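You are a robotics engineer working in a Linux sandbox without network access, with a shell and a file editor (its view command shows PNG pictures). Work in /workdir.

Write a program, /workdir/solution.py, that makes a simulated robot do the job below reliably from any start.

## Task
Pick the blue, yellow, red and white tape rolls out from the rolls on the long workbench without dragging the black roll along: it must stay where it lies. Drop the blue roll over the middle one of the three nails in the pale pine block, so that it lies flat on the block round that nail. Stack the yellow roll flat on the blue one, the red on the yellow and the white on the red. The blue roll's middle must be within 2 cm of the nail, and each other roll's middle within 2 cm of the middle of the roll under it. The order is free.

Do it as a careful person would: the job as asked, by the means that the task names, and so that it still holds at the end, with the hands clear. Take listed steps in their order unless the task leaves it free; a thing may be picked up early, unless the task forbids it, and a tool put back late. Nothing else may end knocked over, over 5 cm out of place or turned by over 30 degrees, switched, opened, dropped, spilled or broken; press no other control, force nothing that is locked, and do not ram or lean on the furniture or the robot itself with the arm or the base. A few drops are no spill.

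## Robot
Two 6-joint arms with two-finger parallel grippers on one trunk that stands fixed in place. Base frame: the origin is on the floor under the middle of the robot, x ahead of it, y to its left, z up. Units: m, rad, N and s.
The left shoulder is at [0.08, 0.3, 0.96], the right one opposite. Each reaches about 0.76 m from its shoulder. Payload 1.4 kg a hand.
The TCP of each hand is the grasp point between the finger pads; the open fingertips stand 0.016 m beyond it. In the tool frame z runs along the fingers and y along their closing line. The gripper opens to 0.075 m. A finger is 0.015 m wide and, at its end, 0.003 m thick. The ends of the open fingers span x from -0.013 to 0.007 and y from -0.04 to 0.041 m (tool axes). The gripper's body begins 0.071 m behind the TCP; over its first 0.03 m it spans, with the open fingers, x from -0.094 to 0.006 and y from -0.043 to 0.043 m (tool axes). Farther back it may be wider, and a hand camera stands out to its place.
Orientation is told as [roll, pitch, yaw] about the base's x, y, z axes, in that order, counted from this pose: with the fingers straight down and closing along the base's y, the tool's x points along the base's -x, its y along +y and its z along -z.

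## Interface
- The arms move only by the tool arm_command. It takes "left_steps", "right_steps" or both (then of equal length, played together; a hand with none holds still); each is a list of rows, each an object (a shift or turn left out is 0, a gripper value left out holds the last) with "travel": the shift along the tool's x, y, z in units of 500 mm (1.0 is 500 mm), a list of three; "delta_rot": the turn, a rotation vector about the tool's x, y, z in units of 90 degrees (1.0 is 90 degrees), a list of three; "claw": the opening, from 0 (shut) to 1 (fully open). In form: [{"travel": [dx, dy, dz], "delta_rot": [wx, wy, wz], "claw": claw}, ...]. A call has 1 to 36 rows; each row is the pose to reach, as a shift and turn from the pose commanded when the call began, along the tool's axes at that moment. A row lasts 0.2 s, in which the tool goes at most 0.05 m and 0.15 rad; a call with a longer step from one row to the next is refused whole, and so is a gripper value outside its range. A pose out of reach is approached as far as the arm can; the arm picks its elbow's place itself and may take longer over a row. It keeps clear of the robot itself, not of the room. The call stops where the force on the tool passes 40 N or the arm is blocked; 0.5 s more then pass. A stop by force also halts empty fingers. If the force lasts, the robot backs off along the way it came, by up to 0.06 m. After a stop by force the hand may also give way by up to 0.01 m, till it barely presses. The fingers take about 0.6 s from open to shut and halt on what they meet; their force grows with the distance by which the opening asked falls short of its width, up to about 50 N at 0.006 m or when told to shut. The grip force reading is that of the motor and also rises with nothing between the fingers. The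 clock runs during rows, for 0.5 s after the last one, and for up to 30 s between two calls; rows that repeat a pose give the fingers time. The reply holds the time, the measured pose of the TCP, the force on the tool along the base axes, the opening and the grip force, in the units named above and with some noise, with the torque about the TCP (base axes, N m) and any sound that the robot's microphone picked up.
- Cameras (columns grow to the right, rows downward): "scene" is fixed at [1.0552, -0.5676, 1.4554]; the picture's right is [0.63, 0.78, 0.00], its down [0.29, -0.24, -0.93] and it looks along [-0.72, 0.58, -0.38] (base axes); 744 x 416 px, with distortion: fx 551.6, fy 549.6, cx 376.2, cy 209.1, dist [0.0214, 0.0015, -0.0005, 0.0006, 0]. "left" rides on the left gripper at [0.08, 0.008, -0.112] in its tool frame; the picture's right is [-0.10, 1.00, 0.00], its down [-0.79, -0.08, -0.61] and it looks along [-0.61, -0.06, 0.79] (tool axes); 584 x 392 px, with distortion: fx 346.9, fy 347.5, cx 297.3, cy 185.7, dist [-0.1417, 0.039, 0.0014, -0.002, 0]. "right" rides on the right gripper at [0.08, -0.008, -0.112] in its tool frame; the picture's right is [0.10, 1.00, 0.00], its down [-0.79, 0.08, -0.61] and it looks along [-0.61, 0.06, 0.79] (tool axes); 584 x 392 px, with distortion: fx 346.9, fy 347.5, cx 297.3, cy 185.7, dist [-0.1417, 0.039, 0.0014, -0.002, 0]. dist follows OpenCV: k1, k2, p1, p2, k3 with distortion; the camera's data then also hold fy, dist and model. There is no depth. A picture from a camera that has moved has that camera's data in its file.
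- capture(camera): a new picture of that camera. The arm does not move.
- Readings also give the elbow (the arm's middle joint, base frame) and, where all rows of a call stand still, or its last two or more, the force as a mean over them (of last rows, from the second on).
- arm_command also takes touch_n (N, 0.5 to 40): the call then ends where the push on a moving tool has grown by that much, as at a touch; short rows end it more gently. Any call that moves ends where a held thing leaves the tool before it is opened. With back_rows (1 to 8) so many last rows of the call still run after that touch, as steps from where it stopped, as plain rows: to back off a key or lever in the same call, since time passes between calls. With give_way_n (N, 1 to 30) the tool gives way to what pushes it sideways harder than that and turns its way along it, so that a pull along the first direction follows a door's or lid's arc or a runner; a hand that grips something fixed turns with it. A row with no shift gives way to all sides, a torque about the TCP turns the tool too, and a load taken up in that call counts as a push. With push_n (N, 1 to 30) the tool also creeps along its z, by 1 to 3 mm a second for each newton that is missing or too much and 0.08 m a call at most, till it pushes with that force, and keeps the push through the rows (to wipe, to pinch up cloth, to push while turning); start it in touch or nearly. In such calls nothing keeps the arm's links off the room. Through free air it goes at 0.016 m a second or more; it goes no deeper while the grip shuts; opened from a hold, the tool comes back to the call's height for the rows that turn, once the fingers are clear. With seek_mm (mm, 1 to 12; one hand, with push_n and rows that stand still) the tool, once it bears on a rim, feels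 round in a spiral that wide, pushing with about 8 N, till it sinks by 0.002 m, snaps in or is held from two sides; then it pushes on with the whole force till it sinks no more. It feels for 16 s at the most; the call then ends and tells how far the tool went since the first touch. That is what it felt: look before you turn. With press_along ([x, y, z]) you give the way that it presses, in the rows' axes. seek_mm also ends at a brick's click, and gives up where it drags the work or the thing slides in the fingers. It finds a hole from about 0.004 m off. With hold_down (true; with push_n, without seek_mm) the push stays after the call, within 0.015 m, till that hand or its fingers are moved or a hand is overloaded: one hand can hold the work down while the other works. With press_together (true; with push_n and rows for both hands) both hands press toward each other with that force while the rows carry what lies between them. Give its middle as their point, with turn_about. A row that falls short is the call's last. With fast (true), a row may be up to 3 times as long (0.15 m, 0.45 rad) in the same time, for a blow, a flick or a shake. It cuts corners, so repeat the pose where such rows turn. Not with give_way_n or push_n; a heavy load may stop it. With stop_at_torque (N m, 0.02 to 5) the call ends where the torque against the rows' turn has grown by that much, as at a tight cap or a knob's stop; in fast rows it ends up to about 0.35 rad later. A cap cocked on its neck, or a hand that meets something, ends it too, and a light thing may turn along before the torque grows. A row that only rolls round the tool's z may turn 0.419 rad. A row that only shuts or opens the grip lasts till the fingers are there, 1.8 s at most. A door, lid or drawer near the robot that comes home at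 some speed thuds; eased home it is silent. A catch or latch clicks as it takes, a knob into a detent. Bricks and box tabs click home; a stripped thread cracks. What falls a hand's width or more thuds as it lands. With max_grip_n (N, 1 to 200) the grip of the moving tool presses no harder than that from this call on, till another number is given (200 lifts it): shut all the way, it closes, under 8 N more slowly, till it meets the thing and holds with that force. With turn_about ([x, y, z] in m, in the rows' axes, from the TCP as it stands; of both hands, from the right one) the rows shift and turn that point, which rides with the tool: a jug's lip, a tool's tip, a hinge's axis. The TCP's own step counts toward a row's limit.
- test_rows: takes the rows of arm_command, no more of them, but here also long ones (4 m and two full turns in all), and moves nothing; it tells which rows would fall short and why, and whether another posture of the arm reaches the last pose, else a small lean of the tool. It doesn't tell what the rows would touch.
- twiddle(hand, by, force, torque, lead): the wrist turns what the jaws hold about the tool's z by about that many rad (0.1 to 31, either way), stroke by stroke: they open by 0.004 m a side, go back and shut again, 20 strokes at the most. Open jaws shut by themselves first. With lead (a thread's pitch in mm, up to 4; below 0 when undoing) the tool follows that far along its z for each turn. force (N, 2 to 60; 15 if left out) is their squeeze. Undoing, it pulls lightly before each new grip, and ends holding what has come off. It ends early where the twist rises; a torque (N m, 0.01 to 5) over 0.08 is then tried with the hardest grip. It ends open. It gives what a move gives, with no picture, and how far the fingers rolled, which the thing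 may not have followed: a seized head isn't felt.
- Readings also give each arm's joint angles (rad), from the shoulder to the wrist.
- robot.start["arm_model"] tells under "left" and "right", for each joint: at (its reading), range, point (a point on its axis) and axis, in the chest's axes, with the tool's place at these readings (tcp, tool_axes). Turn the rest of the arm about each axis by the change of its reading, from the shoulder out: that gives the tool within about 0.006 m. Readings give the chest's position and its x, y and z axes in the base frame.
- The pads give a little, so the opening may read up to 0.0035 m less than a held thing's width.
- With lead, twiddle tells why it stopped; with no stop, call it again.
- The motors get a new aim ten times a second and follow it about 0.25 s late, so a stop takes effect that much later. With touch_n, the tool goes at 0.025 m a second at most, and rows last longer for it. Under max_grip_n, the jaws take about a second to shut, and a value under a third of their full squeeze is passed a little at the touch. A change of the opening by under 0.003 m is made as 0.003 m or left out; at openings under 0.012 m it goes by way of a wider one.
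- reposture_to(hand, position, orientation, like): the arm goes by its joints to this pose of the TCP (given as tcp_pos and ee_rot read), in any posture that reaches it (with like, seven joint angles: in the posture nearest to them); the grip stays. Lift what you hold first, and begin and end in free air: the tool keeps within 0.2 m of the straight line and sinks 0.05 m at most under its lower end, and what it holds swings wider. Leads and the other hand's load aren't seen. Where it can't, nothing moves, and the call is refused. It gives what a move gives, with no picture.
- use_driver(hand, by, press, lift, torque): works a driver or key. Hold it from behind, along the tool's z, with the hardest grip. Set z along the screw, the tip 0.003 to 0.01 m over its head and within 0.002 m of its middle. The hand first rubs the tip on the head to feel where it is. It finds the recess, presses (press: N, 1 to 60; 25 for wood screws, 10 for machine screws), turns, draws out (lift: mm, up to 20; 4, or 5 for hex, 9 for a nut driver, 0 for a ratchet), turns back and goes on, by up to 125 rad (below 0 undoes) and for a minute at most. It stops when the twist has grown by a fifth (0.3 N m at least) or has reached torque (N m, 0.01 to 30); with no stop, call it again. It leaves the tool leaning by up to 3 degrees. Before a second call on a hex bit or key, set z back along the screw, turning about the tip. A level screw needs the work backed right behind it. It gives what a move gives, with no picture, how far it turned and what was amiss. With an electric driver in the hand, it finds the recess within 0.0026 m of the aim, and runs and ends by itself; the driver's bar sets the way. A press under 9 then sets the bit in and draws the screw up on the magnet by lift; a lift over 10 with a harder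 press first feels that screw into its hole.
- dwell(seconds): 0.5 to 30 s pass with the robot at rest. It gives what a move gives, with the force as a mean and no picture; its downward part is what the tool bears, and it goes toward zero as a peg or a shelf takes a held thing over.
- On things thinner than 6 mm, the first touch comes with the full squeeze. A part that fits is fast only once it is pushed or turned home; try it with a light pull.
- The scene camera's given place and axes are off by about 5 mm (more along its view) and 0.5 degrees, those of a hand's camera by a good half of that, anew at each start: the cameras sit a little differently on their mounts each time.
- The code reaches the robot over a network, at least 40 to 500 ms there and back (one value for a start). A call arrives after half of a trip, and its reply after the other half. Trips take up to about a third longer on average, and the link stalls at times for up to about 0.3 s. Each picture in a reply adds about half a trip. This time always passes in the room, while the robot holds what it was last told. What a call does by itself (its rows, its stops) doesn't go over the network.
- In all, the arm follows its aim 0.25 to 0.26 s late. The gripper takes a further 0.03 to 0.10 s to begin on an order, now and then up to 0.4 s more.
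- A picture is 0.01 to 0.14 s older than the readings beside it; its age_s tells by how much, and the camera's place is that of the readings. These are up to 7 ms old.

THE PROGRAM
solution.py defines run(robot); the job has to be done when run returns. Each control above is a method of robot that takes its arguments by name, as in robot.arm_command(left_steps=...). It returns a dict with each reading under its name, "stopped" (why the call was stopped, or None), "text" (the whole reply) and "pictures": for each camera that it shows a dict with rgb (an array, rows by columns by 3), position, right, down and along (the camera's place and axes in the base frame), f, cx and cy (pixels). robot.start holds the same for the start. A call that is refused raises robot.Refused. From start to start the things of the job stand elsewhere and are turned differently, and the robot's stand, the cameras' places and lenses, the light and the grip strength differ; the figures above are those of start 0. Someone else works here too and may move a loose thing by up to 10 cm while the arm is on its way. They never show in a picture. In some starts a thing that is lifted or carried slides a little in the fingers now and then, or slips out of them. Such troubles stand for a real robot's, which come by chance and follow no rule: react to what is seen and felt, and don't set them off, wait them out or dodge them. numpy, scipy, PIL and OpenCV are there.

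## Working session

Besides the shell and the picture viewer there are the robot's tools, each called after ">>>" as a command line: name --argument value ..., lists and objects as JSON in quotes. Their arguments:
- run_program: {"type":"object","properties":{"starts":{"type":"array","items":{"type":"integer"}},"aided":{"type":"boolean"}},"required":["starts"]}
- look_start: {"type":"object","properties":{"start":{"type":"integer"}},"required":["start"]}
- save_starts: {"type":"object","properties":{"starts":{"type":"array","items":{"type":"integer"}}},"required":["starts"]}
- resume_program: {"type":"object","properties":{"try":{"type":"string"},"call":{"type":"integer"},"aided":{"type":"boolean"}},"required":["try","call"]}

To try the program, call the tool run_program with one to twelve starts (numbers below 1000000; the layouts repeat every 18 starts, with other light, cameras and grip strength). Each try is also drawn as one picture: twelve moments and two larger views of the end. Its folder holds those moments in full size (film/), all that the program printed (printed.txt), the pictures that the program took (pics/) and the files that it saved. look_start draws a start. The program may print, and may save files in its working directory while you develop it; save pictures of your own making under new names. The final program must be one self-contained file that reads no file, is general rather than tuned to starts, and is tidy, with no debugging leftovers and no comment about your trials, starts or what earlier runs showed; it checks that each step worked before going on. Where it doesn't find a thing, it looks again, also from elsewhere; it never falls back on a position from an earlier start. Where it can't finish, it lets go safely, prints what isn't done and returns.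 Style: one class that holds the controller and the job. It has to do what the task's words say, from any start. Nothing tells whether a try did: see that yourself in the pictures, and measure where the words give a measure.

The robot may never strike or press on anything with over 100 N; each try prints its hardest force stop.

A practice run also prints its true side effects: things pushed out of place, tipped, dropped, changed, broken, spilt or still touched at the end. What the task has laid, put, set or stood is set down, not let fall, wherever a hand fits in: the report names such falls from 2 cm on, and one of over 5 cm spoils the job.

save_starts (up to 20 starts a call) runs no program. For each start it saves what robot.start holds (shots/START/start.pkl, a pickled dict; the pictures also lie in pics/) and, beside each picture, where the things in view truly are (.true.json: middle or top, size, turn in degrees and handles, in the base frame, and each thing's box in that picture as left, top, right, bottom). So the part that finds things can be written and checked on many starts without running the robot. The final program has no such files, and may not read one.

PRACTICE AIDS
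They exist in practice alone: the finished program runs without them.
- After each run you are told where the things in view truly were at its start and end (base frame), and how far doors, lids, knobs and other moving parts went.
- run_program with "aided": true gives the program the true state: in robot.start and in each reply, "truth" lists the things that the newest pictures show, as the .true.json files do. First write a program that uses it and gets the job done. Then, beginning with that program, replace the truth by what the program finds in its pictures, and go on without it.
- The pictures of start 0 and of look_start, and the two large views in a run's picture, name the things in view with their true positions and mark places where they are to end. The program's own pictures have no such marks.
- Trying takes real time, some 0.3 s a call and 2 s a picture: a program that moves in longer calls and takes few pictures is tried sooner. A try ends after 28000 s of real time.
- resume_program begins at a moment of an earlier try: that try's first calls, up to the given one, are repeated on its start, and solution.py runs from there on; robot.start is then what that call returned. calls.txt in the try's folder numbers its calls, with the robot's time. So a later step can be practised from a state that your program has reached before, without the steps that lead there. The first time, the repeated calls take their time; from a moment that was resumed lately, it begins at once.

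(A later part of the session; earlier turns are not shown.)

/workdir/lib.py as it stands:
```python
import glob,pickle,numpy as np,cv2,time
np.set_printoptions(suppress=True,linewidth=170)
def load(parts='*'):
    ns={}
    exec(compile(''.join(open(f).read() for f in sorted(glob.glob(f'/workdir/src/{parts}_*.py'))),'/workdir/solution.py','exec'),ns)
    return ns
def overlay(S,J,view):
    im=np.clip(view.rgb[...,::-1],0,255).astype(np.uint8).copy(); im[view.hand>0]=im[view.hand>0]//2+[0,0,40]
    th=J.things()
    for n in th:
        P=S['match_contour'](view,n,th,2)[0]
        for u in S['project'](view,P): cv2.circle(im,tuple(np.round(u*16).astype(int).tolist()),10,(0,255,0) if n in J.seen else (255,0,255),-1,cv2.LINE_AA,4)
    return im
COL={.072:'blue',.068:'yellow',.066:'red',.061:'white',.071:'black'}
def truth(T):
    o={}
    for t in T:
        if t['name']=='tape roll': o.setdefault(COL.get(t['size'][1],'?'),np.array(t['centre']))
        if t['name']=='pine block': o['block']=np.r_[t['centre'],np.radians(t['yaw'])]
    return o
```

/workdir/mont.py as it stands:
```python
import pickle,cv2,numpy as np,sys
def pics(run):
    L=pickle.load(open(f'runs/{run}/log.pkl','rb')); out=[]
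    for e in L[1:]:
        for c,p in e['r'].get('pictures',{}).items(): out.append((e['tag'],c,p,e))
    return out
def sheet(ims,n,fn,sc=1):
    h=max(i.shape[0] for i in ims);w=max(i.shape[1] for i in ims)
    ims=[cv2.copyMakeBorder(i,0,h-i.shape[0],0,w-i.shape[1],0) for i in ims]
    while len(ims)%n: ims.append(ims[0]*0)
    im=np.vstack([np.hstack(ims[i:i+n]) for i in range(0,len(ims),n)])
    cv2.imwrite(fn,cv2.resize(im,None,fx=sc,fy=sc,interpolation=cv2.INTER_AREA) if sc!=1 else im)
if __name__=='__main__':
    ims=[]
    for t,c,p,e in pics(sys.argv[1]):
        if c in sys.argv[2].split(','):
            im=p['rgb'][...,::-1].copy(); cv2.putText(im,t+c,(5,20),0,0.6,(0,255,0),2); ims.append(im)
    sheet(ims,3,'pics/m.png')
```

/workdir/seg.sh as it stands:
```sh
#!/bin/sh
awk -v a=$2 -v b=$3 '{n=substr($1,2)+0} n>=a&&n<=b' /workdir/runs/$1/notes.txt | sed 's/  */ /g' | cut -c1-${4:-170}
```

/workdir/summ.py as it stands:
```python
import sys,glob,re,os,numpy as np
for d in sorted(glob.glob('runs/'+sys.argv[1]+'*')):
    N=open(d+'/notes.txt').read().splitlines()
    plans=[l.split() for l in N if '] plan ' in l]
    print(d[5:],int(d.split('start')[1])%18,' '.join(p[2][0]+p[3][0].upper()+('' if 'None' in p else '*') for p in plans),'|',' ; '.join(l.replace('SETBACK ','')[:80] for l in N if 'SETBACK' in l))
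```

>>> run_program --starts '[4016,5017,6006,7007,8116,9010,10031,11010,777,54321,99999,250000]'

```text
start 4016: the program ran to its end; ended at 272 s after 157 calls; force stops 0; side effects: none; picture: runs/014_start4016/film.png
truly, at the start (base frame, m): tape roll middle [0.61, 0.088, 0.977], turned -180.0 degrees; pine block middle [0.604, -0.116, 0.96], turned -148.0 degrees; tape roll middle [0.605, 0.08, 0.958], turned 180.0 degrees; tape roll middle [0.654, 0.065, 0.939], turned -180.0 degrees; tape roll middle [0.599, 0.055, 0.939], turned -180.0 degrees; third started nail middle [0.545, -0.153, 0.995], slid to 0.0 (shut 0.0, open 0.023); tape roll middle [0.62, 0.13, 0.939], turned -180.0 degrees; second started nail middle [0.604, -0.116, 0.995], slid to 0.0 (shut 0.0, open 0.023); first started nail middle [0.663, -0.079, 0.995], slid to 0.0 (shut 0.0, open 0.023); hex key drawer middle [0.749, -0.41, 0.72], slid to 0.0 (shut 0.0, open 0.296); bench vice spindle handle middle [0.382, 0.695, 0.966], turned to -0.0 degrees (shut 0.0, open 4320.0); flat file middle [0.787, 0.25, 0.943], turned -89.0 degrees; bench vice moving jaw middle [0.52, 0.695, 1.025], slid to -0.0 (shut 0.0, open 0.072); drill bit drawer middle [0.749, -0.41, 0.627], slid to 0.0 (shut 0.0, open 0.296)
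truly, at the end (base frame, m): tape roll middle [0.61, -0.116, 0.999], turned 168.0 degrees; pine block middle [0.604, -0.116, 0.96], turned -148.0 degrees; tape roll middle [0.61, -0.117, 1.018], turned 164.0 degrees; tape roll middle [0.613, -0.117, 1.037], turned 171.0 degrees; tape roll middle [0.614, -0.118, 1.056], turned 167.0 degrees; third started nail middle [0.545, -0.153, 0.995], slid to 0.0 (shut 0.0, open 0.023); tape roll middle [0.62, 0.13, 0.939], turned 180.0 degrees; first started nail middle [0.663, -0.079, 0.995], slid to 0.0 (shut 0.0, open 0.023); bench vice spindle handle middle [0.382, 0.695, 0.966], turned to -0.0 degrees (shut 0.0, open 4320.0); bench vice moving jaw middle [0.52, 0.695, 1.025], slid to -0.0 (shut 0.0, open 0.072)
truly, parts that move: third started nail slides from 0 (shut) to 23 (open) mm: 0 at the start, 0 to 0 on the way, 0 at the end; second started nail slides from 0 (shut) to 23 (open) mm: 0 at the start, 0 to 0 on the way, 0 at the end; first started nail slides from 0 (shut) to 23 (open) mm: 0 at the start, 0 to 0 on the way, 0 at the end; hex key drawer slides from 0 (shut) to 296 (open) mm: 0 at the start, 0 to 0 on the way, 0 at the end; bench vice spindle handle turns from 0 (shut) to 4320 (open) degrees: -0 at the start, -0 to -0 on the way, -0 at the end; bench vice moving jaw slides from 0 (shut) to 72 (open) mm: -0 at the start, -0 to -0 on the way, -0 at the end; drill bit drawer slides from 0 (shut) to 296 (open) mm: 0 at the start, 0 to 0 on the way, 0 at the end; second slotted screw turns from 0 (shut) to 720 (open) degrees: 0 at the start, 0 to 0 on the way, 0 at the end
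Done: the four rolls are stacked round the middle nail.
calls 158 cpu 22

start 5017: the program ran to its end; ended at 156 s after 125 calls; force stops 0; side effects: none; picture: runs/014_start5017/film.png
truly, at the start (base frame, m): tape roll middle [0.56, 0.088, 0.977], turned -180.0 degrees; pine block middle [0.566, -0.114, 0.96], turned -126.0 degrees; tape roll middle [0.555, 0.08, 0.958], turned 180.0 degrees; tape roll middle [0.604, 0.065, 0.939], turned -180.0 degrees; tape roll middle [0.549, 0.055, 0.939], turned -180.0 degrees; third started nail middle [0.525, -0.171, 0.995], slid to 0.0 (shut 0.0, open 0.023); tape roll middle [0.57, 0.13, 0.939], turned -180.0 degrees; second started nail middle [0.566, -0.114, 0.995], slid to 0.0 (shut 0.0, open 0.023); first started nail middle [0.607, -0.057, 0.995], slid to 0.0 (shut 0.0, open 0.023); bench vice spindle handle middle [0.332, 0.695, 0.966], turned to -0.0 degrees (shut 0.0, open 4320.0); hex key middle [0.683, -0.315, 0.706], turned -89.0 degrees; hex key middle [0.683, -0.436, 0.706], turned -92.0 degrees; hex key drawer middle [0.699, -0.41, 0.72], slid to 0.0 (shut 0.0, open 0.296); bench vice moving jaw middle [0.47, 0.695, 1.025], slid to -0.0 (shut 0.0, open 0.072)
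truly, at the end (base frame, m): tape roll middle [0.564, -0.114, 0.999], turned 169.0 degrees; pine block middle [0.566, -0.114, 0.96], turned -126.0 degrees; tape roll middle [0.562, -0.115, 1.018], turned 169.0 degrees; tape roll middle [0.562, -0.114, 1.037], turned 171.0 degrees; tape roll middle [0.561, -0.114, 1.056], turned 168.0 degrees; third started nail middle [0.525, -0.171, 0.995], slid to 0.0 (shut 0.0, open 0.023); tape roll middle [0.57, 0.13, 0.939], turned 180.0 degrees; first started nail middle [0.607, -0.057, 0.995], slid to 0.0 (shut 0.0, open 0.023); flat file middle [0.737, 0.25, 0.943], turned -89.0 degrees; bench vice moving jaw middle [0.47, 0.695, 1.025], slid to -0.0 (shut 0.0, open 0.072); bench vice spindle handle middle [0.332, 0.695, 0.966], turned to -0.0 degrees (shut 0.0, open 4320.0)
truly, parts that move: third started nail slides from 0 (shut) to 23 (open) mm: 0 at the start, 0 to 0 on the way, 0 at the end; second started nail slides from 0 (shut) to 23 (open) mm: 0 at the start, 0 to 0 on the way, 0 at the end; first started nail slides from 0 (shut) to 23 (open) mm: 0 at the start, 0 to 0 on the way, 0 at the end; bench vice spindle handle turns from 0 (shut) to 4320 (open) degrees: -0 at the start, -0 to -0 on the way, -0 at the end; hex key drawer slides from 0 (shut) to 296 (open) mm: 0 at the start, 0 to 0 on the way, 0 at the end; bench vice moving jaw slides from 0 (shut) to 72 (open) mm: -0 at the start, -0 to -0 on the way, -0 at the end; bench vice swivel body turns from -45 (shut) to 45 (open) degrees: 0 at the start, 0 to 0 on the way, 0 at the end; second slotted screw turns from 0 (shut) to 720 (open) degrees: 0 at the start, 0 to 0 on the way, 0 at the end
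Done: the four rolls are stacked round the middle nail.
calls 126 cpu 18

start 6006: the program ran to its end; ended at 202 s after 162 calls; force stops 0; side effects: none; picture: runs/014_start6006/film.png
truly, at the start (base frame, m): tape roll middle [0.56, 0.088, 0.977], turned -180.0 degrees; pine block middle [0.562, -0.111, 0.96], turned 119.0 degrees; tape roll middle [0.555, 0.08, 0.958], turned 180.0 degrees; tape roll middle [0.604, 0.065, 0.939], turned -180.0 degrees; tape roll middle [0.549, 0.055, 0.939], turned -180.0 degrees; tape roll middle [0.57, 0.13, 0.939], turned -180.0 degrees; first started nail middle [0.596, -0.172, 0.995], slid to 0.0 (shut 0.0, open 0.023); second started nail middle [0.562, -0.111, 0.995], slid to 0.0 (shut 0.0, open 0.023); third started nail middle [0.528, -0.05, 0.995], slid to 0.0 (shut 0.0, open 0.023); bench vice spindle handle middle [0.332, 0.695, 0.966], turned to -0.0 degrees (shut 0.0, open 4320.0); hex key middle [0.683, -0.315, 0.706], turned -89.0 degrees; hex key middle [0.683, -0.436, 0.706], turned -92.0 degrees; hex key drawer middle [0.699, -0.41, 0.72], slid to 0.0 (shut 0.0, open 0.296); bench vice moving jaw middle [0.47, 0.695, 1.025], slid to -0.0 (shut 0.0, open 0.072)
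truly, at the end (base frame, m): tape roll middle [0.562, -0.115, 0.999], turned 170.0 degrees; pine block middle [0.562, -0.111, 0.96], turned 119.0 degrees; tape roll middle [0.563, -0.117, 1.018], turned -164.0 degrees; tape roll middle [0.564, -0.121, 1.037], turned 170.0 degrees; tape roll middle [0.566, -0.12, 1.056], turned -128.0 degrees; first started nail middle [0.596, -0.172, 0.995], slid to 0.0 (shut 0.0, open 0.023); tape roll middle [0.57, 0.13, 0.939], turned -180.0 degrees; third started nail middle [0.528, -0.05, 0.995], slid to 0.0 (shut 0.0, open 0.023); flat file middle [0.737, 0.25, 0.943], turned -89.0 degrees; bench vice moving jaw middle [0.47, 0.695, 1.025], slid to -0.0 (shut 0.0, open 0.072); bench vice spindle handle middle [0.332, 0.695, 0.966], turned to -0.0 degrees (shut 0.0, open 4320.0)
truly, parts that move: first started nail slides from 0 (shut) to 23 (open) mm: 0 at the start, 0 to 0 on the way, 0 at the end; second started nail slides from 0 (shut) to 23 (open) mm: 0 at the start, 0 to 0 on the way, 0 at the end; third started nail slides from 0 (shut) to 23 (open) mm: 0 at the start, 0 to 0 on the way, 0 at the end; bench vice spindle handle turns from 0 (shut) to 4320 (open) degrees: -0 at the start, -0 to -0 on the way, -0 at the end; hex key drawer slides from 0 (shut) to 296 (open) mm: 0 at the start, 0 to 0 on the way, 0 at the end; bench vice moving jaw slides from 0 (shut) to 72 (open) mm: -0 at the start, -0 to -0 on the way, -0 at the end; bench vice swivel body turns from -45 (shut) to 45 (open) degrees: 0 at the start, 0 to 0 on the way, 0 at the end; second slotted screw turns from 0 (shut) to 720 (open) degrees: 0 at the start, 0 to 0 on the way, 0 at the end
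Done: the four rolls are stacked round the middle nail.
calls 163 cpu 19

start 7007: the program ran to its end; ended at 250 s after 149 calls; force stops 0; side effects: none; picture: runs/014_start7007/film.png
truly, at the start (base frame, m): tape roll middle [0.61, 0.088, 0.977], turned -180.0 degrees; pine block middle [0.617, -0.111, 0.96], turned -83.0 degrees; tape roll middle [0.605, 0.08, 0.958], turned 180.0 degrees; tape roll middle [0.654, 0.065, 0.939], turned -180.0 degrees; tape roll middle [0.599, 0.055, 0.939], turned -180.0 degrees; third started nail middle [0.625, -0.18, 0.995], slid to 0.0 (shut 0.0, open 0.023); tape roll middle [0.62, 0.13, 0.939], turned -180.0 degrees; second started nail middle [0.617, -0.111, 0.995], slid to 0.0 (shut 0.0, open 0.023); first started nail middle [0.609, -0.042, 0.995], slid to 0.0 (shut 0.0, open 0.023); bench vice spindle handle middle [0.382, 0.695, 0.966], turned to -0.0 degrees (shut 0.0, open 4320.0); hex key drawer middle [0.749, -0.41, 0.72], slid to 0.0 (shut 0.0, open 0.296); flat file middle [0.787, 0.25, 0.943], turned -89.0 degrees; bench vice moving jaw middle [0.52, 0.695, 1.025], slid to -0.0 (shut 0.0, open 0.072)
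truly, at the end (base frame, m): tape roll middle [0.614, -0.112, 0.999], turned 165.0 degrees; pine block middle [0.617, -0.111, 0.96], turned -83.0 degrees; tape roll middle [0.613, -0.111, 1.018], turned 167.0 degrees; tape roll middle [0.614, -0.113, 1.037], turned 174.0 degrees; tape roll middle [0.614, -0.111, 1.056], turned -126.0 degrees; third started nail middle [0.625, -0.18, 0.995], slid to 0.0 (shut 0.0, open 0.023); tape roll middle [0.62, 0.13, 0.939], turned -180.0 degrees; first started nail middle [0.609, -0.042, 0.995], slid to 0.0 (shut 0.0, open 0.023); bench vice spindle handle middle [0.382, 0.695, 0.966], turned to -0.0 degrees (shut 0.0, open 4320.0); bench vice moving jaw middle [0.52, 0.695, 1.025], slid to -0.0 (shut 0.0, open 0.072)
truly, parts that move: third started nail slides from 0 (shut) to 23 (open) mm: 0 at the start, 0 to 0 on the way, 0 at the end; second started nail slides from 0 (shut) to 23 (open) mm: 0 at the start, 0 to 0 on the way, 0 at the end; first started nail slides from 0 (shut) to 23 (open) mm: 0 at the start, 0 to 0 on the way, 0 at the end; bench vice spindle handle turns from 0 (shut) to 4320 (open) degrees: -0 at the start, -0 to -0 on the way, -0 at the end; hex key drawer slides from 0 (shut) to 296 (open) mm: 0 at the start, 0 to 0 on the way, 0 at the end; bench vice moving jaw slides from 0 (shut) to 72 (open) mm: -0 at the start, -0 to -0 on the way, -0 at the end; second slotted screw turns from 0 (shut) to 720 (open) degrees: 0 at the start, 0 to 0 on the way, 0 at the end
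Done: the four rolls are stacked round the middle nail.
calls 150 cpu 21

start 8116: the program ran to its end; ended at 176 s after 146 calls; force stops 0; side effects: tape roll is still touched; nail block is still touched; picture: runs/014_start8116/film.png
truly, at the start (base frame, m): tape roll middle [0.61, 0.038, 0.977], turned -180.0 degrees; pine block middle [0.612, -0.161, 0.96], turned -123.0 degrees; tape roll middle [0.605, 0.03, 0.958], turned 180.0 degrees; tape roll middle [0.654, 0.015, 0.939], turned -180.0 degrees; tape roll middle [0.599, 0.005, 0.939], turned -180.0 degrees; third started nail middle [0.573, -0.219, 0.995], slid to 0.0 (shut 0.0, open 0.023); second started nail middle [0.612, -0.161, 0.995], slid to 0.0 (shut 0.0, open 0.023); tape roll middle [0.62, 0.08, 0.939], turned -180.0 degrees; first started nail middle [0.651, -0.103, 0.995], slid to 0.0 (shut 0.0, open 0.023); bench vice spindle handle middle [0.382, 0.645, 0.966], turned to -0.0 degrees (shut 0.0, open 4320.0); bench vice moving jaw middle [0.52, 0.645, 1.025], slid to -0.0 (shut 0.0, open 0.072); hex key drawer middle [0.749, -0.46, 0.72], slid to 0.0 (shut 0.0, open 0.296); flat file middle [0.787, 0.2, 0.943], turned -89.0 degrees; bench vice swivel body middle [0.616, 0.645, 1.017], turned to 0.0 degrees (shut -45.0, open 45.0)
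truly, at the end (base frame, m): tape roll middle [0.613, -0.162, 0.999], turned 163.0 degrees; pine block middle [0.613, -0.161, 0.96], turned -123.0 degrees; tape roll middle [0.612, -0.163, 1.018], turned 161.0 degrees; tape roll middle [0.521, -0.28, 0.99], turned 167.0 degrees; tape roll middle [0.599, 0.005, 0.939], turned -180.0 degrees; third started nail middle [0.575, -0.22, 0.995], slid to 0.0 (shut 0.0, open 0.023); first started nail middle [0.651, -0.103, 0.995], slid to 0.0 (shut 0.0, open 0.023); tape roll middle [0.62, 0.08, 0.939], turned 180.0 degrees; hex key drawer middle [0.749, -0.46, 0.72], slid to 0.0 (shut 0.0, open 0.296); sanding block middle [0.915, -0.21, 0.945], turned -87.0 degrees; marked plate middle [0.885, -0.06, 0.932], turned -95.0 degrees
truly, parts that move: third started nail slides from 0 (shut) to 23 (open) mm: 0 at the start, 0 to 0 on the way, 0 at the end; second started nail slides from 0 (shut) to 23 (open) mm: 0 at the start, 0 to 0 on the way, 0 at the end; first started nail slides from 0 (shut) to 23 (open) mm: 0 at the start, 0 to 0 on the way, 0 at the end; bench vice spindle handle turns from 0 (shut) to 4320 (open) degrees: -0 at the start, -0 to -0 on the way, -0 at the end; bench vice moving jaw slides from 0 (shut) to 72 (open) mm: -0 at the start, -0 to -0 on the way, -0 at the end; hex key drawer slides from 0 (shut) to 296 (open) mm: 0 at the start, 0 to 0 on the way, 0 at the end; bench vice swivel body turns from -45 (shut) to 45 (open) degrees: 0 at the start, 0 to 0 on the way, 0 at the end; second slotted screw turns from 0 (shut) to 720 (open) degrees: 0 at the start, 0 to 0 on the way, 0 at the end
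Setback: the yellow roll isn't where it was
Setback: the left arm was stopped: out of reach
Setback: the left arm was stopped: held back
Setback: the left arm was stopped: held back
Setback: the left arm was stopped: held back
Setback: the left arm was stopped: held back
Setback: the left arm was stopped: held back
Setback: the left arm was stopped: held back
Setback: the left arm was stopped: held back
Setback: the left arm was stopped: held back
Setback: the left arm was stopped: held back
Setback: the left arm was stopped: held back
Setback: the left arm was stopped: held back
Setback: the left arm was stopped: held back
Setback: the left arm was stopped: held back
Setback: the left arm was stopped: held back
Setback: the left arm was stopped: held back
Setback: the left arm was stopped: held back
Setback: the left arm was stopped: held back
Setback: the left arm was stopped: held back
Setback: the left arm was stopped: held back
Setback: the left arm was stopped: held back
Setback: the left arm was stopped: held back
Setback: the left arm was stopped: held back
Setback: the left arm was stopped: held back
Setback: the left arm was stopped: out of reach
Setback: the left arm was stopped: held back
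Setback: the left arm was stopped: held back
Setback: the left arm was stopped: held back
Setback: the left arm was stopped: held back
Setback: the left arm was stopped: held back
Setback: the left arm was stopped: held back
Setback: the left arm was stopped: held back
Setback: the left arm was stopped: held back
Setback: the left arm was stopped: held back
Setback: the left arm was stopped: held back
Setback: the left arm was stopped: held back
Setback: the left arm was stopped: held back
Not done, as there were too many setbacks.  Rolls not in their place: red, white.
Setback: the left arm was stopped: out of reach
Setback: the left arm was stopped: out of reach
Setback: the left arm was stopped: held back
Setback: the left arm was stopped: held back
calls 147 cpu 11

start 9010: the program ran to its end; ended at 171 s after 146 calls; force stops 0; side effects: none; picture: runs/014_start9010/film.png
truly, at the start (base frame, m): tape roll middle [0.56, 0.238, 0.977], turned -180.0 degrees; pine block middle [0.558, 0.033, 0.96], turned -117.0 degrees; tape roll middle [0.555, 0.23, 0.958], turned 180.0 degrees; tape roll middle [0.604, 0.215, 0.939], turned -180.0 degrees; tape roll middle [0.549, 0.205, 0.939], turned -180.0 degrees; first started nail middle [0.59, 0.095, 0.995], slid to 0.0 (shut 0.0, open 0.023); third started nail middle [0.526, -0.029, 0.995], slid to 0.0 (shut 0.0, open 0.023); second started nail middle [0.558, 0.033, 0.995], slid to 0.0 (shut 0.0, open 0.023); hex key middle [0.683, -0.286, 0.706], turned -92.0 degrees; hex key middle [0.683, -0.165, 0.706], turned -89.0 degrees; hex key drawer middle [0.699, -0.26, 0.72], slid to 0.0 (shut 0.0, open 0.296); flat file middle [0.737, 0.4, 0.943], turned -89.0 degrees
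truly, at the end (base frame, m): tape roll middle [0.558, 0.032, 0.999], turned 159.0 degrees; pine block middle [0.558, 0.033, 0.96], turned -117.0 degrees; tape roll middle [0.559, 0.03, 1.018], turned 160.0 degrees; tape roll middle [0.561, 0.025, 1.037], turned -178.0 degrees; tape roll middle [0.561, 0.024, 1.056], turned 128.0 degrees; tape roll middle [0.57, 0.28, 0.939], turned 180.0 degrees; first started nail middle [0.59, 0.095, 0.995], slid to 0.0 (shut 0.0, open 0.023); third started nail middle [0.526, -0.029, 0.995], slid to 0.0 (shut 0.0, open 0.023); flat file middle [0.737, 0.4, 0.943], turned -89.0 degrees; flat screwdriver middle [0.792, 0.405, 0.943], turned -91.0 degrees
truly, parts that move: first started nail slides from 0 (shut) to 23 (open) mm: 0 at the start, 0 to 0 on the way, 0 at the end; third started nail slides from 0 (shut) to 23 (open) mm: 0 at the start, 0 to 0 on the way, 0 at the end; second started nail slides from 0 (shut) to 23 (open) mm: 0 at the start, 0 to 0 on the way, 0 at the end; hex key drawer slides from 0 (shut) to 296 (open) mm: 0 at the start, 0 to 0 on the way, 0 at the end; first slotted screw turns from 0 (shut) to 720 (open) degrees: 0 at the start, 0 to 0 on the way, 0 at the end; second slotted screw turns from 0 (shut) to 720 (open) degrees: 0 at the start, 0 to 0 on the way, 0 at the end
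Setback: the black one has moved
Setback: the black one has moved
Done: the four rolls are stacked round the middle nail.
calls 147 cpu 22

start 10031: the program ran to its end; ended at 204 s after 166 calls; force stops 0; side effects: none; picture: runs/014_start10031/film.png
truly, at the start (base frame, m): tape roll middle [0.61, 0.088, 0.977], turned -180.0 degrees; pine block middle [0.617, -0.111, 0.96], turned -83.0 degrees; tape roll middle [0.605, 0.08, 0.958], turned 180.0 degrees; tape roll middle [0.654, 0.065, 0.939], turned -180.0 degrees; tape roll middle [0.599, 0.055, 0.939], turned -180.0 degrees; third started nail middle [0.625, -0.18, 0.995], slid to 0.0 (shut 0.0, open 0.023); tape roll middle [0.62, 0.13, 0.939], turned -180.0 degrees; second started nail middle [0.617, -0.111, 0.995], slid to 0.0 (shut 0.0, open 0.023); first started nail middle [0.609, -0.042, 0.995], slid to 0.0 (shut 0.0, open 0.023); bench vice spindle handle middle [0.382, 0.695, 0.966], turned to -0.0 degrees (shut 0.0, open 4320.0); hex key drawer middle [0.749, -0.41, 0.72], slid to 0.0 (shut 0.0, open 0.296); flat file middle [0.787, 0.25, 0.943], turned -89.0 degrees; bench vice moving jaw middle [0.52, 0.695, 1.025], slid to -0.0 (shut 0.0, open 0.072)
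truly, at the end (base frame, m): tape roll middle [0.618, -0.113, 0.999], turned 169.0 degrees; pine block middle [0.617, -0.111, 0.96], turned -83.0 degrees; tape roll middle [0.616, -0.113, 1.018], turned 174.0 degrees; tape roll middle [0.615, -0.116, 1.037], turned 173.0 degrees; tape roll middle [0.615, -0.115, 1.056], turned -133.0 degrees; third started nail middle [0.625, -0.181, 0.995], slid to 0.0 (shut 0.0, open 0.023); tape roll middle [0.62, 0.13, 0.939], turned -180.0 degrees; first started nail middle [0.609, -0.042, 0.995], slid to 0.0 (shut 0.0, open 0.023); bench vice spindle handle middle [0.382, 0.695, 0.966], turned to -0.0 degrees (shut 0.0, open 4320.0); bench vice moving jaw middle [0.52, 0.695, 1.025], slid to -0.0 (shut 0.0, open 0.072)
truly, parts that move: third started nail slides from 0 (shut) to 23 (open) mm: 0 at the start, 0 to 0 on the way, 0 at the end; second started nail slides from 0 (shut) to 23 (open) mm: 0 at the start, 0 to 0 on the way, 0 at the end; first started nail slides from 0 (shut) to 23 (open) mm: 0 at the start, 0 to 0 on the way, 0 at the end; bench vice spindle handle turns from 0 (shut) to 4320 (open) degrees: -0 at the start, -0 to -0 on the way, -0 at the end; hex key drawer slides from 0 (shut) to 296 (open) mm: 0 at the start, 0 to 0 on the way, 0 at the end; bench vice moving jaw slides from 0 (shut) to 72 (open) mm: -0 at the start, -0 to -0 on the way, -0 at the end; second slotted screw turns from 0 (shut) to 720 (open) degrees: 0 at the start, 0 to 0 on the way, 0 at the end; first slotted screw turns from 0 (shut) to 720 (open) degrees: 0 at the start, 0 to 0 on the way, 0 at the end
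Done: the four rolls are stacked round the middle nail.
calls 167 cpu 23

start 11010: the program ran to its end; ended at 192 s after 173 calls; force stops 0; side effects: none; picture: runs/014_start11010/film.png
truly, at the start (base frame, m): tape roll middle [0.56, 0.088, 0.977], turned -180.0 degrees; pine block middle [0.562, -0.111, 0.96], turned 119.0 degrees; tape roll middle [0.555, 0.08, 0.958], turned 180.0 degrees; tape roll middle [0.604, 0.065, 0.939], turned -180.0 degrees; tape roll middle [0.549, 0.055, 0.939], turned -180.0 degrees; tape roll middle [0.57, 0.13, 0.939], turned -180.0 degrees; first started nail middle [0.596, -0.172, 0.995], slid to 0.0 (shut 0.0, open 0.023); second started nail middle [0.562, -0.111, 0.995], slid to 0.0 (shut 0.0, open 0.023); third started nail middle [0.528, -0.05, 0.995], slid to 0.0 (shut 0.0, open 0.023); bench vice spindle handle middle [0.332, 0.695, 0.966], turned to -0.0 degrees (shut 0.0, open 4320.0); hex key middle [0.683, -0.315, 0.706], turned -89.0 degrees; hex key middle [0.683, -0.436, 0.706], turned -92.0 degrees; hex key drawer middle [0.699, -0.41, 0.72], slid to 0.0 (shut 0.0, open 0.296); bench vice moving jaw middle [0.47, 0.695, 1.025], slid to -0.0 (shut 0.0, open 0.072)
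truly, at the end (base frame, m): tape roll middle [0.562, -0.113, 0.999], turned 168.0 degrees; pine block middle [0.562, -0.111, 0.96], turned 119.0 degrees; tape roll middle [0.56, -0.115, 1.018], turned 172.0 degrees; tape roll middle [0.562, -0.118, 1.037], turned 170.0 degrees; tape roll middle [0.565, -0.116, 1.056], turned -129.0 degrees; first started nail middle [0.596, -0.172, 0.995], slid to 0.0 (shut 0.0, open 0.023); tape roll middle [0.57, 0.13, 0.939], turned 180.0 degrees; third started nail middle [0.528, -0.05, 0.995], slid to 0.0 (shut 0.0, open 0.023); flat file middle [0.737, 0.25, 0.943], turned -89.0 degrees; bench vice moving jaw middle [0.47, 0.695, 1.025], slid to -0.0 (shut 0.0, open 0.072); bench vice spindle handle middle [0.332, 0.695, 0.966], turned to -0.0 degrees (shut 0.0, open 4320.0)
truly, parts that move: first started nail slides from 0 (shut) to 23 (open) mm: 0 at the start, 0 to 0 on the way, 0 at the end; second started nail slides from 0 (shut) to 23 (open) mm: 0 at the start, 0 to 0 on the way, 0 at the end; third started nail slides from 0 (shut) to 23 (open) mm: 0 at the start, 0 to 0 on the way, 0 at the end; bench vice spindle handle turns from 0 (shut) to 4320 (open) degrees: -0 at the start, -0 to -0 on the way, -0 at the end; hex key drawer slides from 0 (shut) to 296 (open) mm: 0 at the start, 0 to 0 on the way, 0 at the end; bench vice moving jaw slides from 0 (shut) to 72 (open) mm: -0 at the start, -0 to -0 on the way, -0 at the end; bench vice swivel body turns from -45 (shut) to 45 (open) degrees: 0 at the start, 0 to 0 on the way, 0 at the end; second slotted screw turns from 0 (shut) to 720 (open) degrees: 0 at the start, 0 to 0 on the way, 0 at the end
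Done: the four rolls are stacked round the middle nail.
calls 174 cpu 18

start 777: the program ran to its end; ended at 173 s after 135 calls; force stops 0; side effects: none; picture: runs/014_start777/film.png
truly, at the start (base frame, m): tape roll middle [0.56, 0.238, 0.977], turned -180.0 degrees; pine block middle [0.552, 0.032, 0.96], turned 9.0 degrees; tape roll middle [0.555, 0.23, 0.958], turned 180.0 degrees; tape roll middle [0.604, 0.215, 0.939], turned -180.0 degrees; tape roll middle [0.549, 0.205, 0.939], turned -180.0 degrees; tape roll middle [0.57, 0.28, 0.939], turned -180.0 degrees; first started nail middle [0.483, 0.022, 0.995], slid to 0.0 (shut 0.0, open 0.023); second started nail middle [0.552, 0.032, 0.995], slid to 0.0 (shut 0.0, open 0.023); hex key middle [0.683, -0.286, 0.706], turned -92.0 degrees; third started nail middle [0.621, 0.042, 0.995], slid to 0.0 (shut 0.0, open 0.023); hex key middle [0.683, -0.165, 0.706], turned -89.0 degrees; hex key drawer middle [0.699, -0.26, 0.72], slid to 0.0 (shut 0.0, open 0.296); flat file middle [0.737, 0.4, 0.943], turned -89.0 degrees
truly, at the end (base frame, m): tape roll middle [0.556, 0.03, 0.999], turned 159.0 degrees; pine block middle [0.552, 0.032, 0.96], turned 8.0 degrees; tape roll middle [0.555, 0.028, 1.018], turned 117.0 degrees; tape roll middle [0.555, 0.027, 1.037], turned -179.0 degrees; tape roll middle [0.556, 0.025, 1.056], turned 175.0 degrees; tape roll middle [0.57, 0.28, 0.939], turned 180.0 degrees; first started nail middle [0.483, 0.022, 0.995], slid to 0.0 (shut 0.0, open 0.023); third started nail middle [0.621, 0.042, 0.995], slid to 0.0 (shut 0.0, open 0.023); flat file middle [0.737, 0.4, 0.943], turned -89.0 degrees; flat screwdriver middle [0.792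, 0.405, 0.943], turned -91.0 degrees
truly, parts that move: first started nail slides from 0 (shut) to 23 (open) mm: 0 at the start, 0 to 0 on the way, 0 at the end; second started nail slides from 0 (shut) to 23 (open) mm: 0 at the start, 0 to 0 on the way, 0 at the end; third started nail slides from 0 (shut) to 23 (open) mm: 0 at the start, 0 to 0 on the way, 0 at the end; hex key drawer slides from 0 (shut) to 296 (open) mm: 0 at the start, 0 to 0 on the way, 0 at the end; first slotted screw turns from 0 (shut) to 720 (open) degrees: 0 at the start, 0 to 0 on the way, 0 at the end; second slotted screw turns from 0 (shut) to 720 (open) degrees: 0 at the start, 0 to 0 on the way, 0 at the end
Done: the four rolls are stacked round the middle nail.
calls 136 cpu 14

start 54321: the program ran to its end; ended at 193 s after 153 calls; force stops 0; side effects: none; picture: runs/014_start54321/film.png
truly, at the start (base frame, m): tape roll middle [0.56, 0.138, 0.977], turned -180.0 degrees; pine block middle [0.563, -0.063, 0.96], turned -51.0 degrees; tape roll middle [0.555, 0.13, 0.958], turned 180.0 degrees; tape roll middle [0.604, 0.115, 0.939], turned -180.0 degrees; tape roll middle [0.549, 0.105, 0.939], turned -180.0 degrees; tape roll middle [0.57, 0.18, 0.939], turned -180.0 degrees; second started nail middle [0.563, -0.063, 0.995], slid to 0.0 (shut 0.0, open 0.023); third started nail middle [0.607, -0.118, 0.995], slid to 0.0 (shut 0.0, open 0.023); first started nail middle [0.519, -0.008, 0.995], slid to 0.0 (shut 0.0, open 0.023); hex key middle [0.683, -0.265, 0.706], turned -89.0 degrees; hex key middle [0.683, -0.386, 0.706], turned -92.0 degrees; hex key drawer middle [0.699, -0.36, 0.72], slid to 0.0 (shut 0.0, open 0.296); flat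 file middle [0.737, 0.3, 0.943], turned -89.0 degrees
truly, at the end (base frame, m): tape roll middle [0.565, -0.064, 0.999], turned 176.0 degrees; pine block middle [0.563, -0.063, 0.96], turned -51.0 degrees; tape roll middle [0.563, -0.064, 1.018], turned 175.0 degrees; tape roll middle [0.565, -0.067, 1.037], turned 175.0 degrees; tape roll middle [0.565, -0.067, 1.056], turned -126.0 degrees; tape roll middle [0.57, 0.18, 0.939], turned 180.0 degrees; third started nail middle [0.607, -0.118, 0.995], slid to 0.0 (shut 0.0, open 0.023); first started nail middle [0.519, -0.008, 0.995], slid to 0.0 (shut 0.0, open 0.023); flat file middle [0.737, 0.3, 0.943], turned -89.0 degrees; flat screwdriver middle [0.792, 0.305, 0.943], turned -91.0 degrees
truly, parts that move: second started nail slides from 0 (shut) to 23 (open) mm: 0 at the start, 0 to 0 on the way, 0 at the end; third started nail slides from 0 (shut) to 23 (open) mm: 0 at the start, 0 to 0 on the way, 0 at the end; first started nail slides from 0 (shut) to 23 (open) mm: 0 at the start, 0 to 0 on the way, 0 at the end; hex key drawer slides from 0 (shut) to 296 (open) mm: 0 at the start, 0 to 0 on the way, 0 at the end; first slotted screw turns from 0 (shut) to 720 (open) degrees: 0 at the start, 0 to 0 on the way, 0 at the end; second slotted screw turns from 0 (shut) to 720 (open) degrees: 0 at the start, 0 to 0 on the way, 0 at the end
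Done: the four rolls are stacked round the middle nail.
calls 154 cpu 18

start 99999: the program ran to its end; ended at 197 s after 140 calls; force stops 0; side effects: none; picture: runs/014_start99999/film.png
truly, at the start (base frame, m): tape roll middle [0.56, 0.088, 0.977], turned -180.0 degrees; pine block middle [0.553, -0.12, 0.96], turned -6.0 degrees; tape roll middle [0.555, 0.08, 0.958], turned 180.0 degrees; tape roll middle [0.604, 0.065, 0.939], turned -180.0 degrees; tape roll middle [0.549, 0.055, 0.939], turned -180.0 degrees; first started nail middle [0.483, -0.113, 0.995], slid to 0.0 (shut 0.0, open 0.023); tape roll middle [0.57, 0.13, 0.939], turned -180.0 degrees; second started nail middle [0.553, -0.12, 0.995], slid to 0.0 (shut 0.0, open 0.023); third started nail middle [0.623, -0.127, 0.995], slid to 0.0 (shut 0.0, open 0.023); bench vice spindle handle middle [0.332, 0.695, 0.966], turned to -0.0 degrees (shut 0.0, open 4320.0); hex key drawer middle [0.699, -0.41, 0.72], slid to 0.0 (shut 0.0, open 0.296)
truly, at the end (base frame, m): tape roll middle [0.55, -0.123, 0.999], turned 170.0 degrees; pine block middle [0.553, -0.12, 0.96], turned -6.0 degrees; tape roll middle [0.55, -0.123, 1.018], turned 169.0 degrees; tape roll middle [0.554, -0.129, 1.037], turned 150.0 degrees; tape roll middle [0.553, -0.129, 1.056], turned 166.0 degrees; first started nail middle [0.483, -0.113, 0.995], slid to 0.0 (shut 0.0, open 0.023); tape roll middle [0.57, 0.13, 0.939], turned -180.0 degrees; third started nail middle [0.623, -0.127, 0.995], slid to 0.0 (shut 0.0, open 0.023); flat file middle [0.737, 0.25, 0.943], turned -89.0 degrees; bench vice moving jaw middle [0.47, 0.695, 1.025], slid to -0.0 (shut 0.0, open 0.072); bench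 vice spindle handle middle [0.332, 0.695, 0.966], turned to -0.0 degrees (shut 0.0, open 4320.0); flat screwdriver middle [0.792, 0.255, 0.943], turned -91.0 degrees; bench vice swivel body middle [0.566, 0.695, 1.017], turned to 0.0 degrees (shut -45.0, open 45.0)
truly, parts that move: first started nail slides from 0 (shut) to 23 (open) mm: 0 at the start, 0 to 0 on the way, 0 at the end; second started nail slides from 0 (shut) to 23 (open) mm: 0 at the start, 0 to 0 on the way, 0 at the end; third started nail slides from 0 (shut) to 23 (open) mm: 0 at the start, 0 to 0 on the way, 0 at the end; bench vice spindle handle turns from 0 (shut) to 4320 (open) degrees: -0 at the start, -0 to -0 on the way, -0 at the end; hex key drawer slides from 0 (shut) to 296 (open) mm: 0 at the start, 0 to 0 on the way, 0 at the end; bench vice moving jaw slides from 0 (shut) to 72 (open) mm: -0 at the start, -0 to -0 on the way, -0 at the end; bench vice swivel body turns from -45 (shut) to 45 (open) degrees: 0 at the start, 0 to 0 on the way, 0 at the end; second slotted screw turns from 0 (shut) to 720 (open) degrees: 0 at the start, 0 to 0 on the way, 0 at the end
Done: the four rolls are stacked round the middle nail.
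calls 141 cpu 15

start 250000: the program ran to its end; ended at 181 s after 141 calls; force stops 0; side effects: none; picture: runs/014_start250000/film.png
truly, at the start (base frame, m): tape roll middle [0.61, 0.038, 0.977], turned -180.0 degrees; pine block middle [0.612, -0.161, 0.96], turned -123.0 degrees; tape roll middle [0.605, 0.03, 0.958], turned 180.0 degrees; tape roll middle [0.654, 0.015, 0.939], turned -180.0 degrees; third started nail middle [0.573, -0.219, 0.995], slid to 0.0 (shut 0.0, open 0.023); second started nail middle [0.612, -0.161, 0.995], slid to 0.0 (shut 0.0, open 0.023); tape roll middle [0.62, 0.08, 0.939], turned -180.0 degrees; first started nail middle [0.651, -0.103, 0.995], slid to 0.0 (shut 0.0, open 0.023); bench vice spindle handle middle [0.382, 0.645, 0.966], turned to -0.0 degrees (shut 0.0, open 4320.0); hex key middle [0.733, -0.365, 0.706], turned -89.0 degrees; bench vice moving jaw middle [0.52, 0.645, 1.025], slid to -0.0 (shut 0.0, open 0.072); hex key drawer middle [0.749, -0.46, 0.72], slid to 0.0 (shut 0.0, open 0.296); bench vice swivel body middle [0.616, 0.645, 1.017], turned to 0.0 degrees (shut -45.0, open 45.0); flat file middle [0.787, 0.2, 0.943], turned -89.0 degrees
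truly, at the end (base frame, m): tape roll middle [0.611, -0.162, 0.999], turned 162.0 degrees; pine block middle [0.612, -0.161, 0.96], turned -123.0 degrees; tape roll middle [0.61, -0.163, 1.018], turned 165.0 degrees; tape roll middle [0.615, -0.163, 1.037], turned 165.0 degrees; tape roll middle [0.616, -0.163, 1.056], turned 164.0 degrees; third started nail middle [0.573, -0.219, 0.995], slid to 0.0 (shut 0.0, open 0.023); first started nail middle [0.651, -0.103, 0.995], slid to 0.0 (shut 0.0, open 0.023); tape roll middle [0.62, 0.08, 0.939], turned 180.0 degrees; bench vice spindle handle middle [0.382, 0.645, 0.966], turned to -0.0 degrees (shut 0.0, open 4320.0); bench vice moving jaw middle [0.52, 0.645, 1.025], slid to -0.0 (shut 0.0, open 0.072); bench vice swivel body middle [0.616, 0.645, 1.017], turned to 0.0 degrees (shut -45.0, open 45.0)
truly, parts that move: third started nail slides from 0 (shut) to 23 (open) mm: 0 at the start, 0 to 0 on the way, 0 at the end; second started nail slides from 0 (shut) to 23 (open) mm: 0 at the start, 0 to 0 on the way, 0 at the end; first started nail slides from 0 (shut) to 23 (open) mm: 0 at the start, 0 to 0 on the way, 0 at the end; bench vice spindle handle turns from 0 (shut) to 4320 (open) degrees: -0 at the start, -0 to -0 on the way, -0 at the end; bench vice moving jaw slides from 0 (shut) to 72 (open) mm: -0 at the start, -0 to -0 on the way, -0 at the end; hex key drawer slides from 0 (shut) to 296 (open) mm: 0 at the start, 0 to 0 on the way, 0 at the end; bench vice swivel body turns from -45 (shut) to 45 (open) degrees: 0 at the start, 0 to 0 on the way, 0 at the end; second slotted screw turns from 0 (shut) to 720 (open) degrees: 0 at the start, 0 to 0 on the way, 0 at the end
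Done: the four rolls are stacked round the middle nail.
calls 142 cpu 13
```

```bash
cd /workdir && python3 summ.py 014 | cut -c1-260; n=$(grep SETBACK runs/014_start8116/notes.txt | head -1 | sed 's/^\[\([0-9]*\)\].*/\1/'); ./seg.sh 014_start8116 $((n-8)) $((n+7)) 220; grep "plan\|put ease" runs/014_start8116/notes.txt
```

```text
014_start10031 5 bR yL rL* rL wL* wR | 
014_start11010 12 bR yR rL* rL wL* wR | 
014_start250000 16 bR yR rL* rR wR | 
014_start4016 2 bR yR rL* rR wR | 
014_start5017 13 bR yR rL* rR wR | 
014_start54321 15 bL yR rL* rL wL* wR | 
014_start6006 12 bR yL rL* rL wL* wR | 
014_start7007 5 bR yR rL* rL wL* wR | 
014_start777 3 bL yL rL* rL wL | 
014_start8116 16 bR yR rL* rL | [102] the yellow roll isn't where it was ; [104] the left arm was stopped: out of reach ; [105] the left arm was stopped: held back ; [106] the left arm was stopped: held back ; [107] the left arm was stopped: held back ; [108] 
014_start9010 10 bL yL yL yL rL* rL wL | [42] the black one has moved ; [47] the black one has moved
014_start99999 9 bR yR rL* rL wR | 
[94] look l 
[95] cmd l 5 t113 lag [-1.5 0.1 3.7] F [-5. 1. 2.] op 0.075 0.0 tcp [0.5956 0.1654 0.9447] 
[96] look l 
[96] miss [-1.4 -0.1 -1.8]
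[97] cmd l 2 t116 lag [-0.7 0.3 2.2] F [-2. 0. 1.] op 0.0568 7.1 tcp [0.5964 0.1656 0.9432] 
[98] cmd l 1 t117 lag [-0.7 0.1 2.3] F [-2. 1. 1.] op 0.0561 55.5 tcp [0.5964 0.1654 0.9433] 
[99] cmd l 4 t118 lag [ -2.6 0.7 -13.3] F [ 1. 0. -3.] op 0.0561 56.2 tcp [0.5943 0.1661 0.9505] 
[100] look l 
[100] held [ 4.5 -0. 3.4] tilt [0.3 1.8] true None
[100] put ease 1.00 None
[100] travel left 20 room 0.021 slack 0.023
[101] cmd l 19 t122 lag [0.7 5.2 3.4] F [-11. 9. -4.] op 0.0561 55.8 tcp [ 0.6071 -0.1595 1.0617] 
[102] look l red:u100/100/65,e77/100/65 yel!:u100/50/17,e15/50/0,n16/50/0 blu:u100/61/29,e84/61/95
[102] held [ 2.4 -0.2 2.8] tilt [ 0.2 -0. ] true None
[102] SETBACK the yellow roll isn't where it was
[103] cmd l 2 t124 lag [ 5. 1.4 -20.9] F [12. -9. 0.] op 0.0561 56.0 tcp [ 0.6106 -0.1563 1.0439] 
[103] put ease -2.24 [ 0.57240717 -0.34071715 0.9395 -0. -0. ]
[103] travel left 16 room -0.010 slack -0.049
[104] cmd l 16 t127 lag [-24.2 55.3 69.2] F [-3. 4. 1.] op 0.0561 56.8 tcp [ 0.5467 -0.2839 1.0358] 
[104] SETBACK the left arm was stopped: out of reach
[105] cmd l 2 t128 lag [ 2. -1.4 -41.8] F [ 5. -6. 1.] op 0.0561 56.2 tcp [ 0.5409 -0.2783 1.004 ] 
[105] SETBACK the left arm was stopped: held back
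[106] cmd l 2 t129 lag [ 0.6 -0.8 -48.8] F [ 11. -14. 1.] op 0.0561 55.7 tcp [ 0.5321 -0.2712 1.0084] 
[106] SETBACK the left arm was stopped: held back
[107] cmd l 2 t130 lag [ 1.1 -3.3 -46.4] F [ 6. -8. 1.] op 0.0561 56.0 tcp [ 0.5252 -0.2671 1.0224] 
[107] SETBACK the left arm was stopped: held back
[108] cmd l 2 t131 lag [ 2.3 -3.8 -46.6] F [ 6. -9. 1.] op 0.0561 56.2 tcp [ 0.519 -0.2611 1.0338] 
[108] SETBACK the left arm was stopped: held back
[109] cmd l 2 t132 lag [ 2.6 -4.7 -45.6] F [ 6. -9. 0.] op 0.0561 56.6 tcp [ 0.5119 -0.2554 1.0464] 
[109] SETBACK the left arm was stopped: held back
[12] plan blue right [60. 31.] None 0.97 0.97
[25] put ease 1.00 None
[37] plan yellow right [58. 41.] None 0.96 0.96
[50] put ease 1.00 None
[61] plan red left [ 53. -21.] [0.59734892 0.16510827 0.9395     0.         0.        ] 0.54 0.39
[75] put ease 1.00 [0.59734892 0.16510827 0.9395     0.         0.        ]
[87] plan red left [ 82. -14.] None 0.53 0.53
[100] put ease 1.00 None
[103] put ease -2.24 [ 0.57240717 -0.34071715  0.9395     -0.         -0.        ]
[128] put ease -2.24 [ 0.57240717 -0.34071715  0.9395     -0.         -0.        ]
[141] put ease -2.24 [ 0.57240717 -0.34071715  0.9395     -0.         -0.        ]
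[143] put ease -2.24 [ 0.57240717 -0.34071715  0.9395     -0.         -0.        ]
```

```bash
cd /workdir && grep -n "look\|SETBACK\|plan" runs/014_start9010/notes.txt | head -24 | cut -c1-220
```

```text
3:[3] look s blo!:a43/0/0
6:[5] look l blo:a156/0/51 blu:a69/0/91 yel!:a31/0/94 red!:a27/0/0 whi!:a28/0/0 bla!:a18/0/0
10:[7] look l blu:u100/100/91 blo:u100/77/49,e133/77/49 yel:a70/0/93 red!:a46/0/43 whi:a65/0/94 bla!:a41/0/33
16:[10] look r whi:u100/58/83 blu:u100/55/89 blo:u100/100/51,e179/100/51 yel:u100/35/88 red!:a20/0/0 bla!:a12/0/0
20:[12] look r blu:u100/100/87 whi:u100/69/75 yel:u100/52/87 blo:u100/41/40,e46/41/40 red:a47/0/97 bla!:a43/0/32
24:[14] look s 
27:[16] look l blu:u100/100/90 whi:u100/59/86 yel:u100/47/95 blo:u100/91/51,e160/91/52 red:u100/27/97 bla:a47/0/73
28:[16] plan blue left [42. -7.] None 1.0 1.0
32:[19] look l blu:u100/100/88 bla:u100/50/78 yel:u100/47/90 whi:u100/38/87 blo:u100/64/51,e122/64/51
34:[21] look l blu:u100/100/89 bla:u100/41/78 yel:u100/39/92 whi:u100/33/89 blo:u100/57/55,e117/57/55
36:[23] look l blu:u100/100/91 bla:u100/62/73 yel:u100/49/88 whi:u100/50/89 blo:u100/51/48,e77/51/48
38:[25] look l blu:u100/95/87 bla:u100/68/72 whi:u100/56/83 yel:u100/50/88 blo:u100/41/40,e50/41/40
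43:[29] look l blu:u100/100/88 yel:u100/74/84 bla:u100/46/74 whi:u100/28/80 blo:u100/46/47,e77/46/47
49:[32] look l blu:u100/100/90 blo:u100/45/75
52:[34] look l blu:u100/100/89 blo:u100/46/70
55:[36] look l blu:u100/100/80 blo:u100/49/62
61:[40] look l blu:u100/100/91 blo:u100/59/51,e116/59/51
62:[40] plan yellow left [45. 42.] None 0.91 0.91
65:[42] look l yel:u100/100/17,e88/100/72 bla:u100/63/17,e35/63/58,n35/63/88 red:u100/57/75 whi:u100/30/67,e29/30/67
66:[42] SETBACK the black one has moved
69:[45] look l yel:u100/72/83 red:u100/46/89 bla:u100/40/73
70:[45] plan yellow left [55. 37.] None 0.9 0.9
73:[47] look l yel:u100/84/79 whi:u100/68/70,e32/68/69 bla:u100/54/76 red:u100/46/86 blo:u100/37/38,e58/37/38
74:[47] SETBACK the black one has moved
```

```bash
cd /workdir && python3 show.py 014_start8116 86,89,91,94,100,102 0.8 && cp pics/m.png pics/m1.png; python3 show.py 014_start9010 29,40,42,45,47,50 0.8; ./seg.sh 014_start8116 85 93 200
```

```text
[85] cmd l 2 t102 lag [-1.4 -1. -3.9] F [-1. -0. -1.] op 0.075 0.0 tcp [0.5879 0.1664 0.9505] 
[86] cmd l 8 t104 lag [ 2.7 -1.7 -0.7] F [ 5. -3. 1.] op 0.075 0.1 tcp [0.5439 0.1782 0.9933] 
[87] look l red:u100/100/95 whi:u100/100/87 bla:u100/100/85 blu:u100/36/92 yel:u100/28/94 blo:u100/36/43,e46/36/43
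[87] plan red left [ 82. -14.] None 0.53 0.53
[87] travel left 6 room 0.023 slack 0.107
[88] cmd l 5 t107 lag [ 1.2 -2.1 5.4] F [-1. -2. 4.] op 0.075 0.0 tcp [0.5086 0.1854 0.9602] 
[89] look l yel:u100/29/80
[90] cmd l 3 t109 lag [-3.3 -1. -2.2] F [-3. 0. 2.] op 0.075 0.0 tcp [0.5337 0.1805 0.9429] 
[91] look l yel:u100/26/81
[92] cmd l 5 t110 lag [-1.8 -0.4 2.9] F [-5. 1. 2.] op 0.075 0.1 tcp [0.5669 0.173 0.952 ] 
[93] cmd l 1 t111 lag [-1.9 -0.3 1.9] F [-2. 1. 1.] op 0.075 0.0 tcp [0.5665 0.1723 0.9469] Traceback (most recent call last):
  File "/workdir/show.py", line 22, in <module>
    sheet([draw(L[i],i) for i in idx[:16]],min(n,len(idx)),'pics/m.png',float(sys.argv[3]) if len(sys.argv)>3 else (.8 if n==3 else .65))
           ~~~~^^^^^^^^
  File "/workdir/show.py", line 8, in draw
    c,p=list(e['r']['pictures'].items())[0];v=S['make_view'](p);im=np.ascontiguousarray(p['rgb'][...,::-1])
        ~~~~~~~~~~~~~~~~~~~~~~~~~~~~~~~~^^^
IndexError: list index out of range
```

View /workdir/pics/m1.png

```text
The path /workdir/pics/m1.png does not exist. Please provide a valid path.
```

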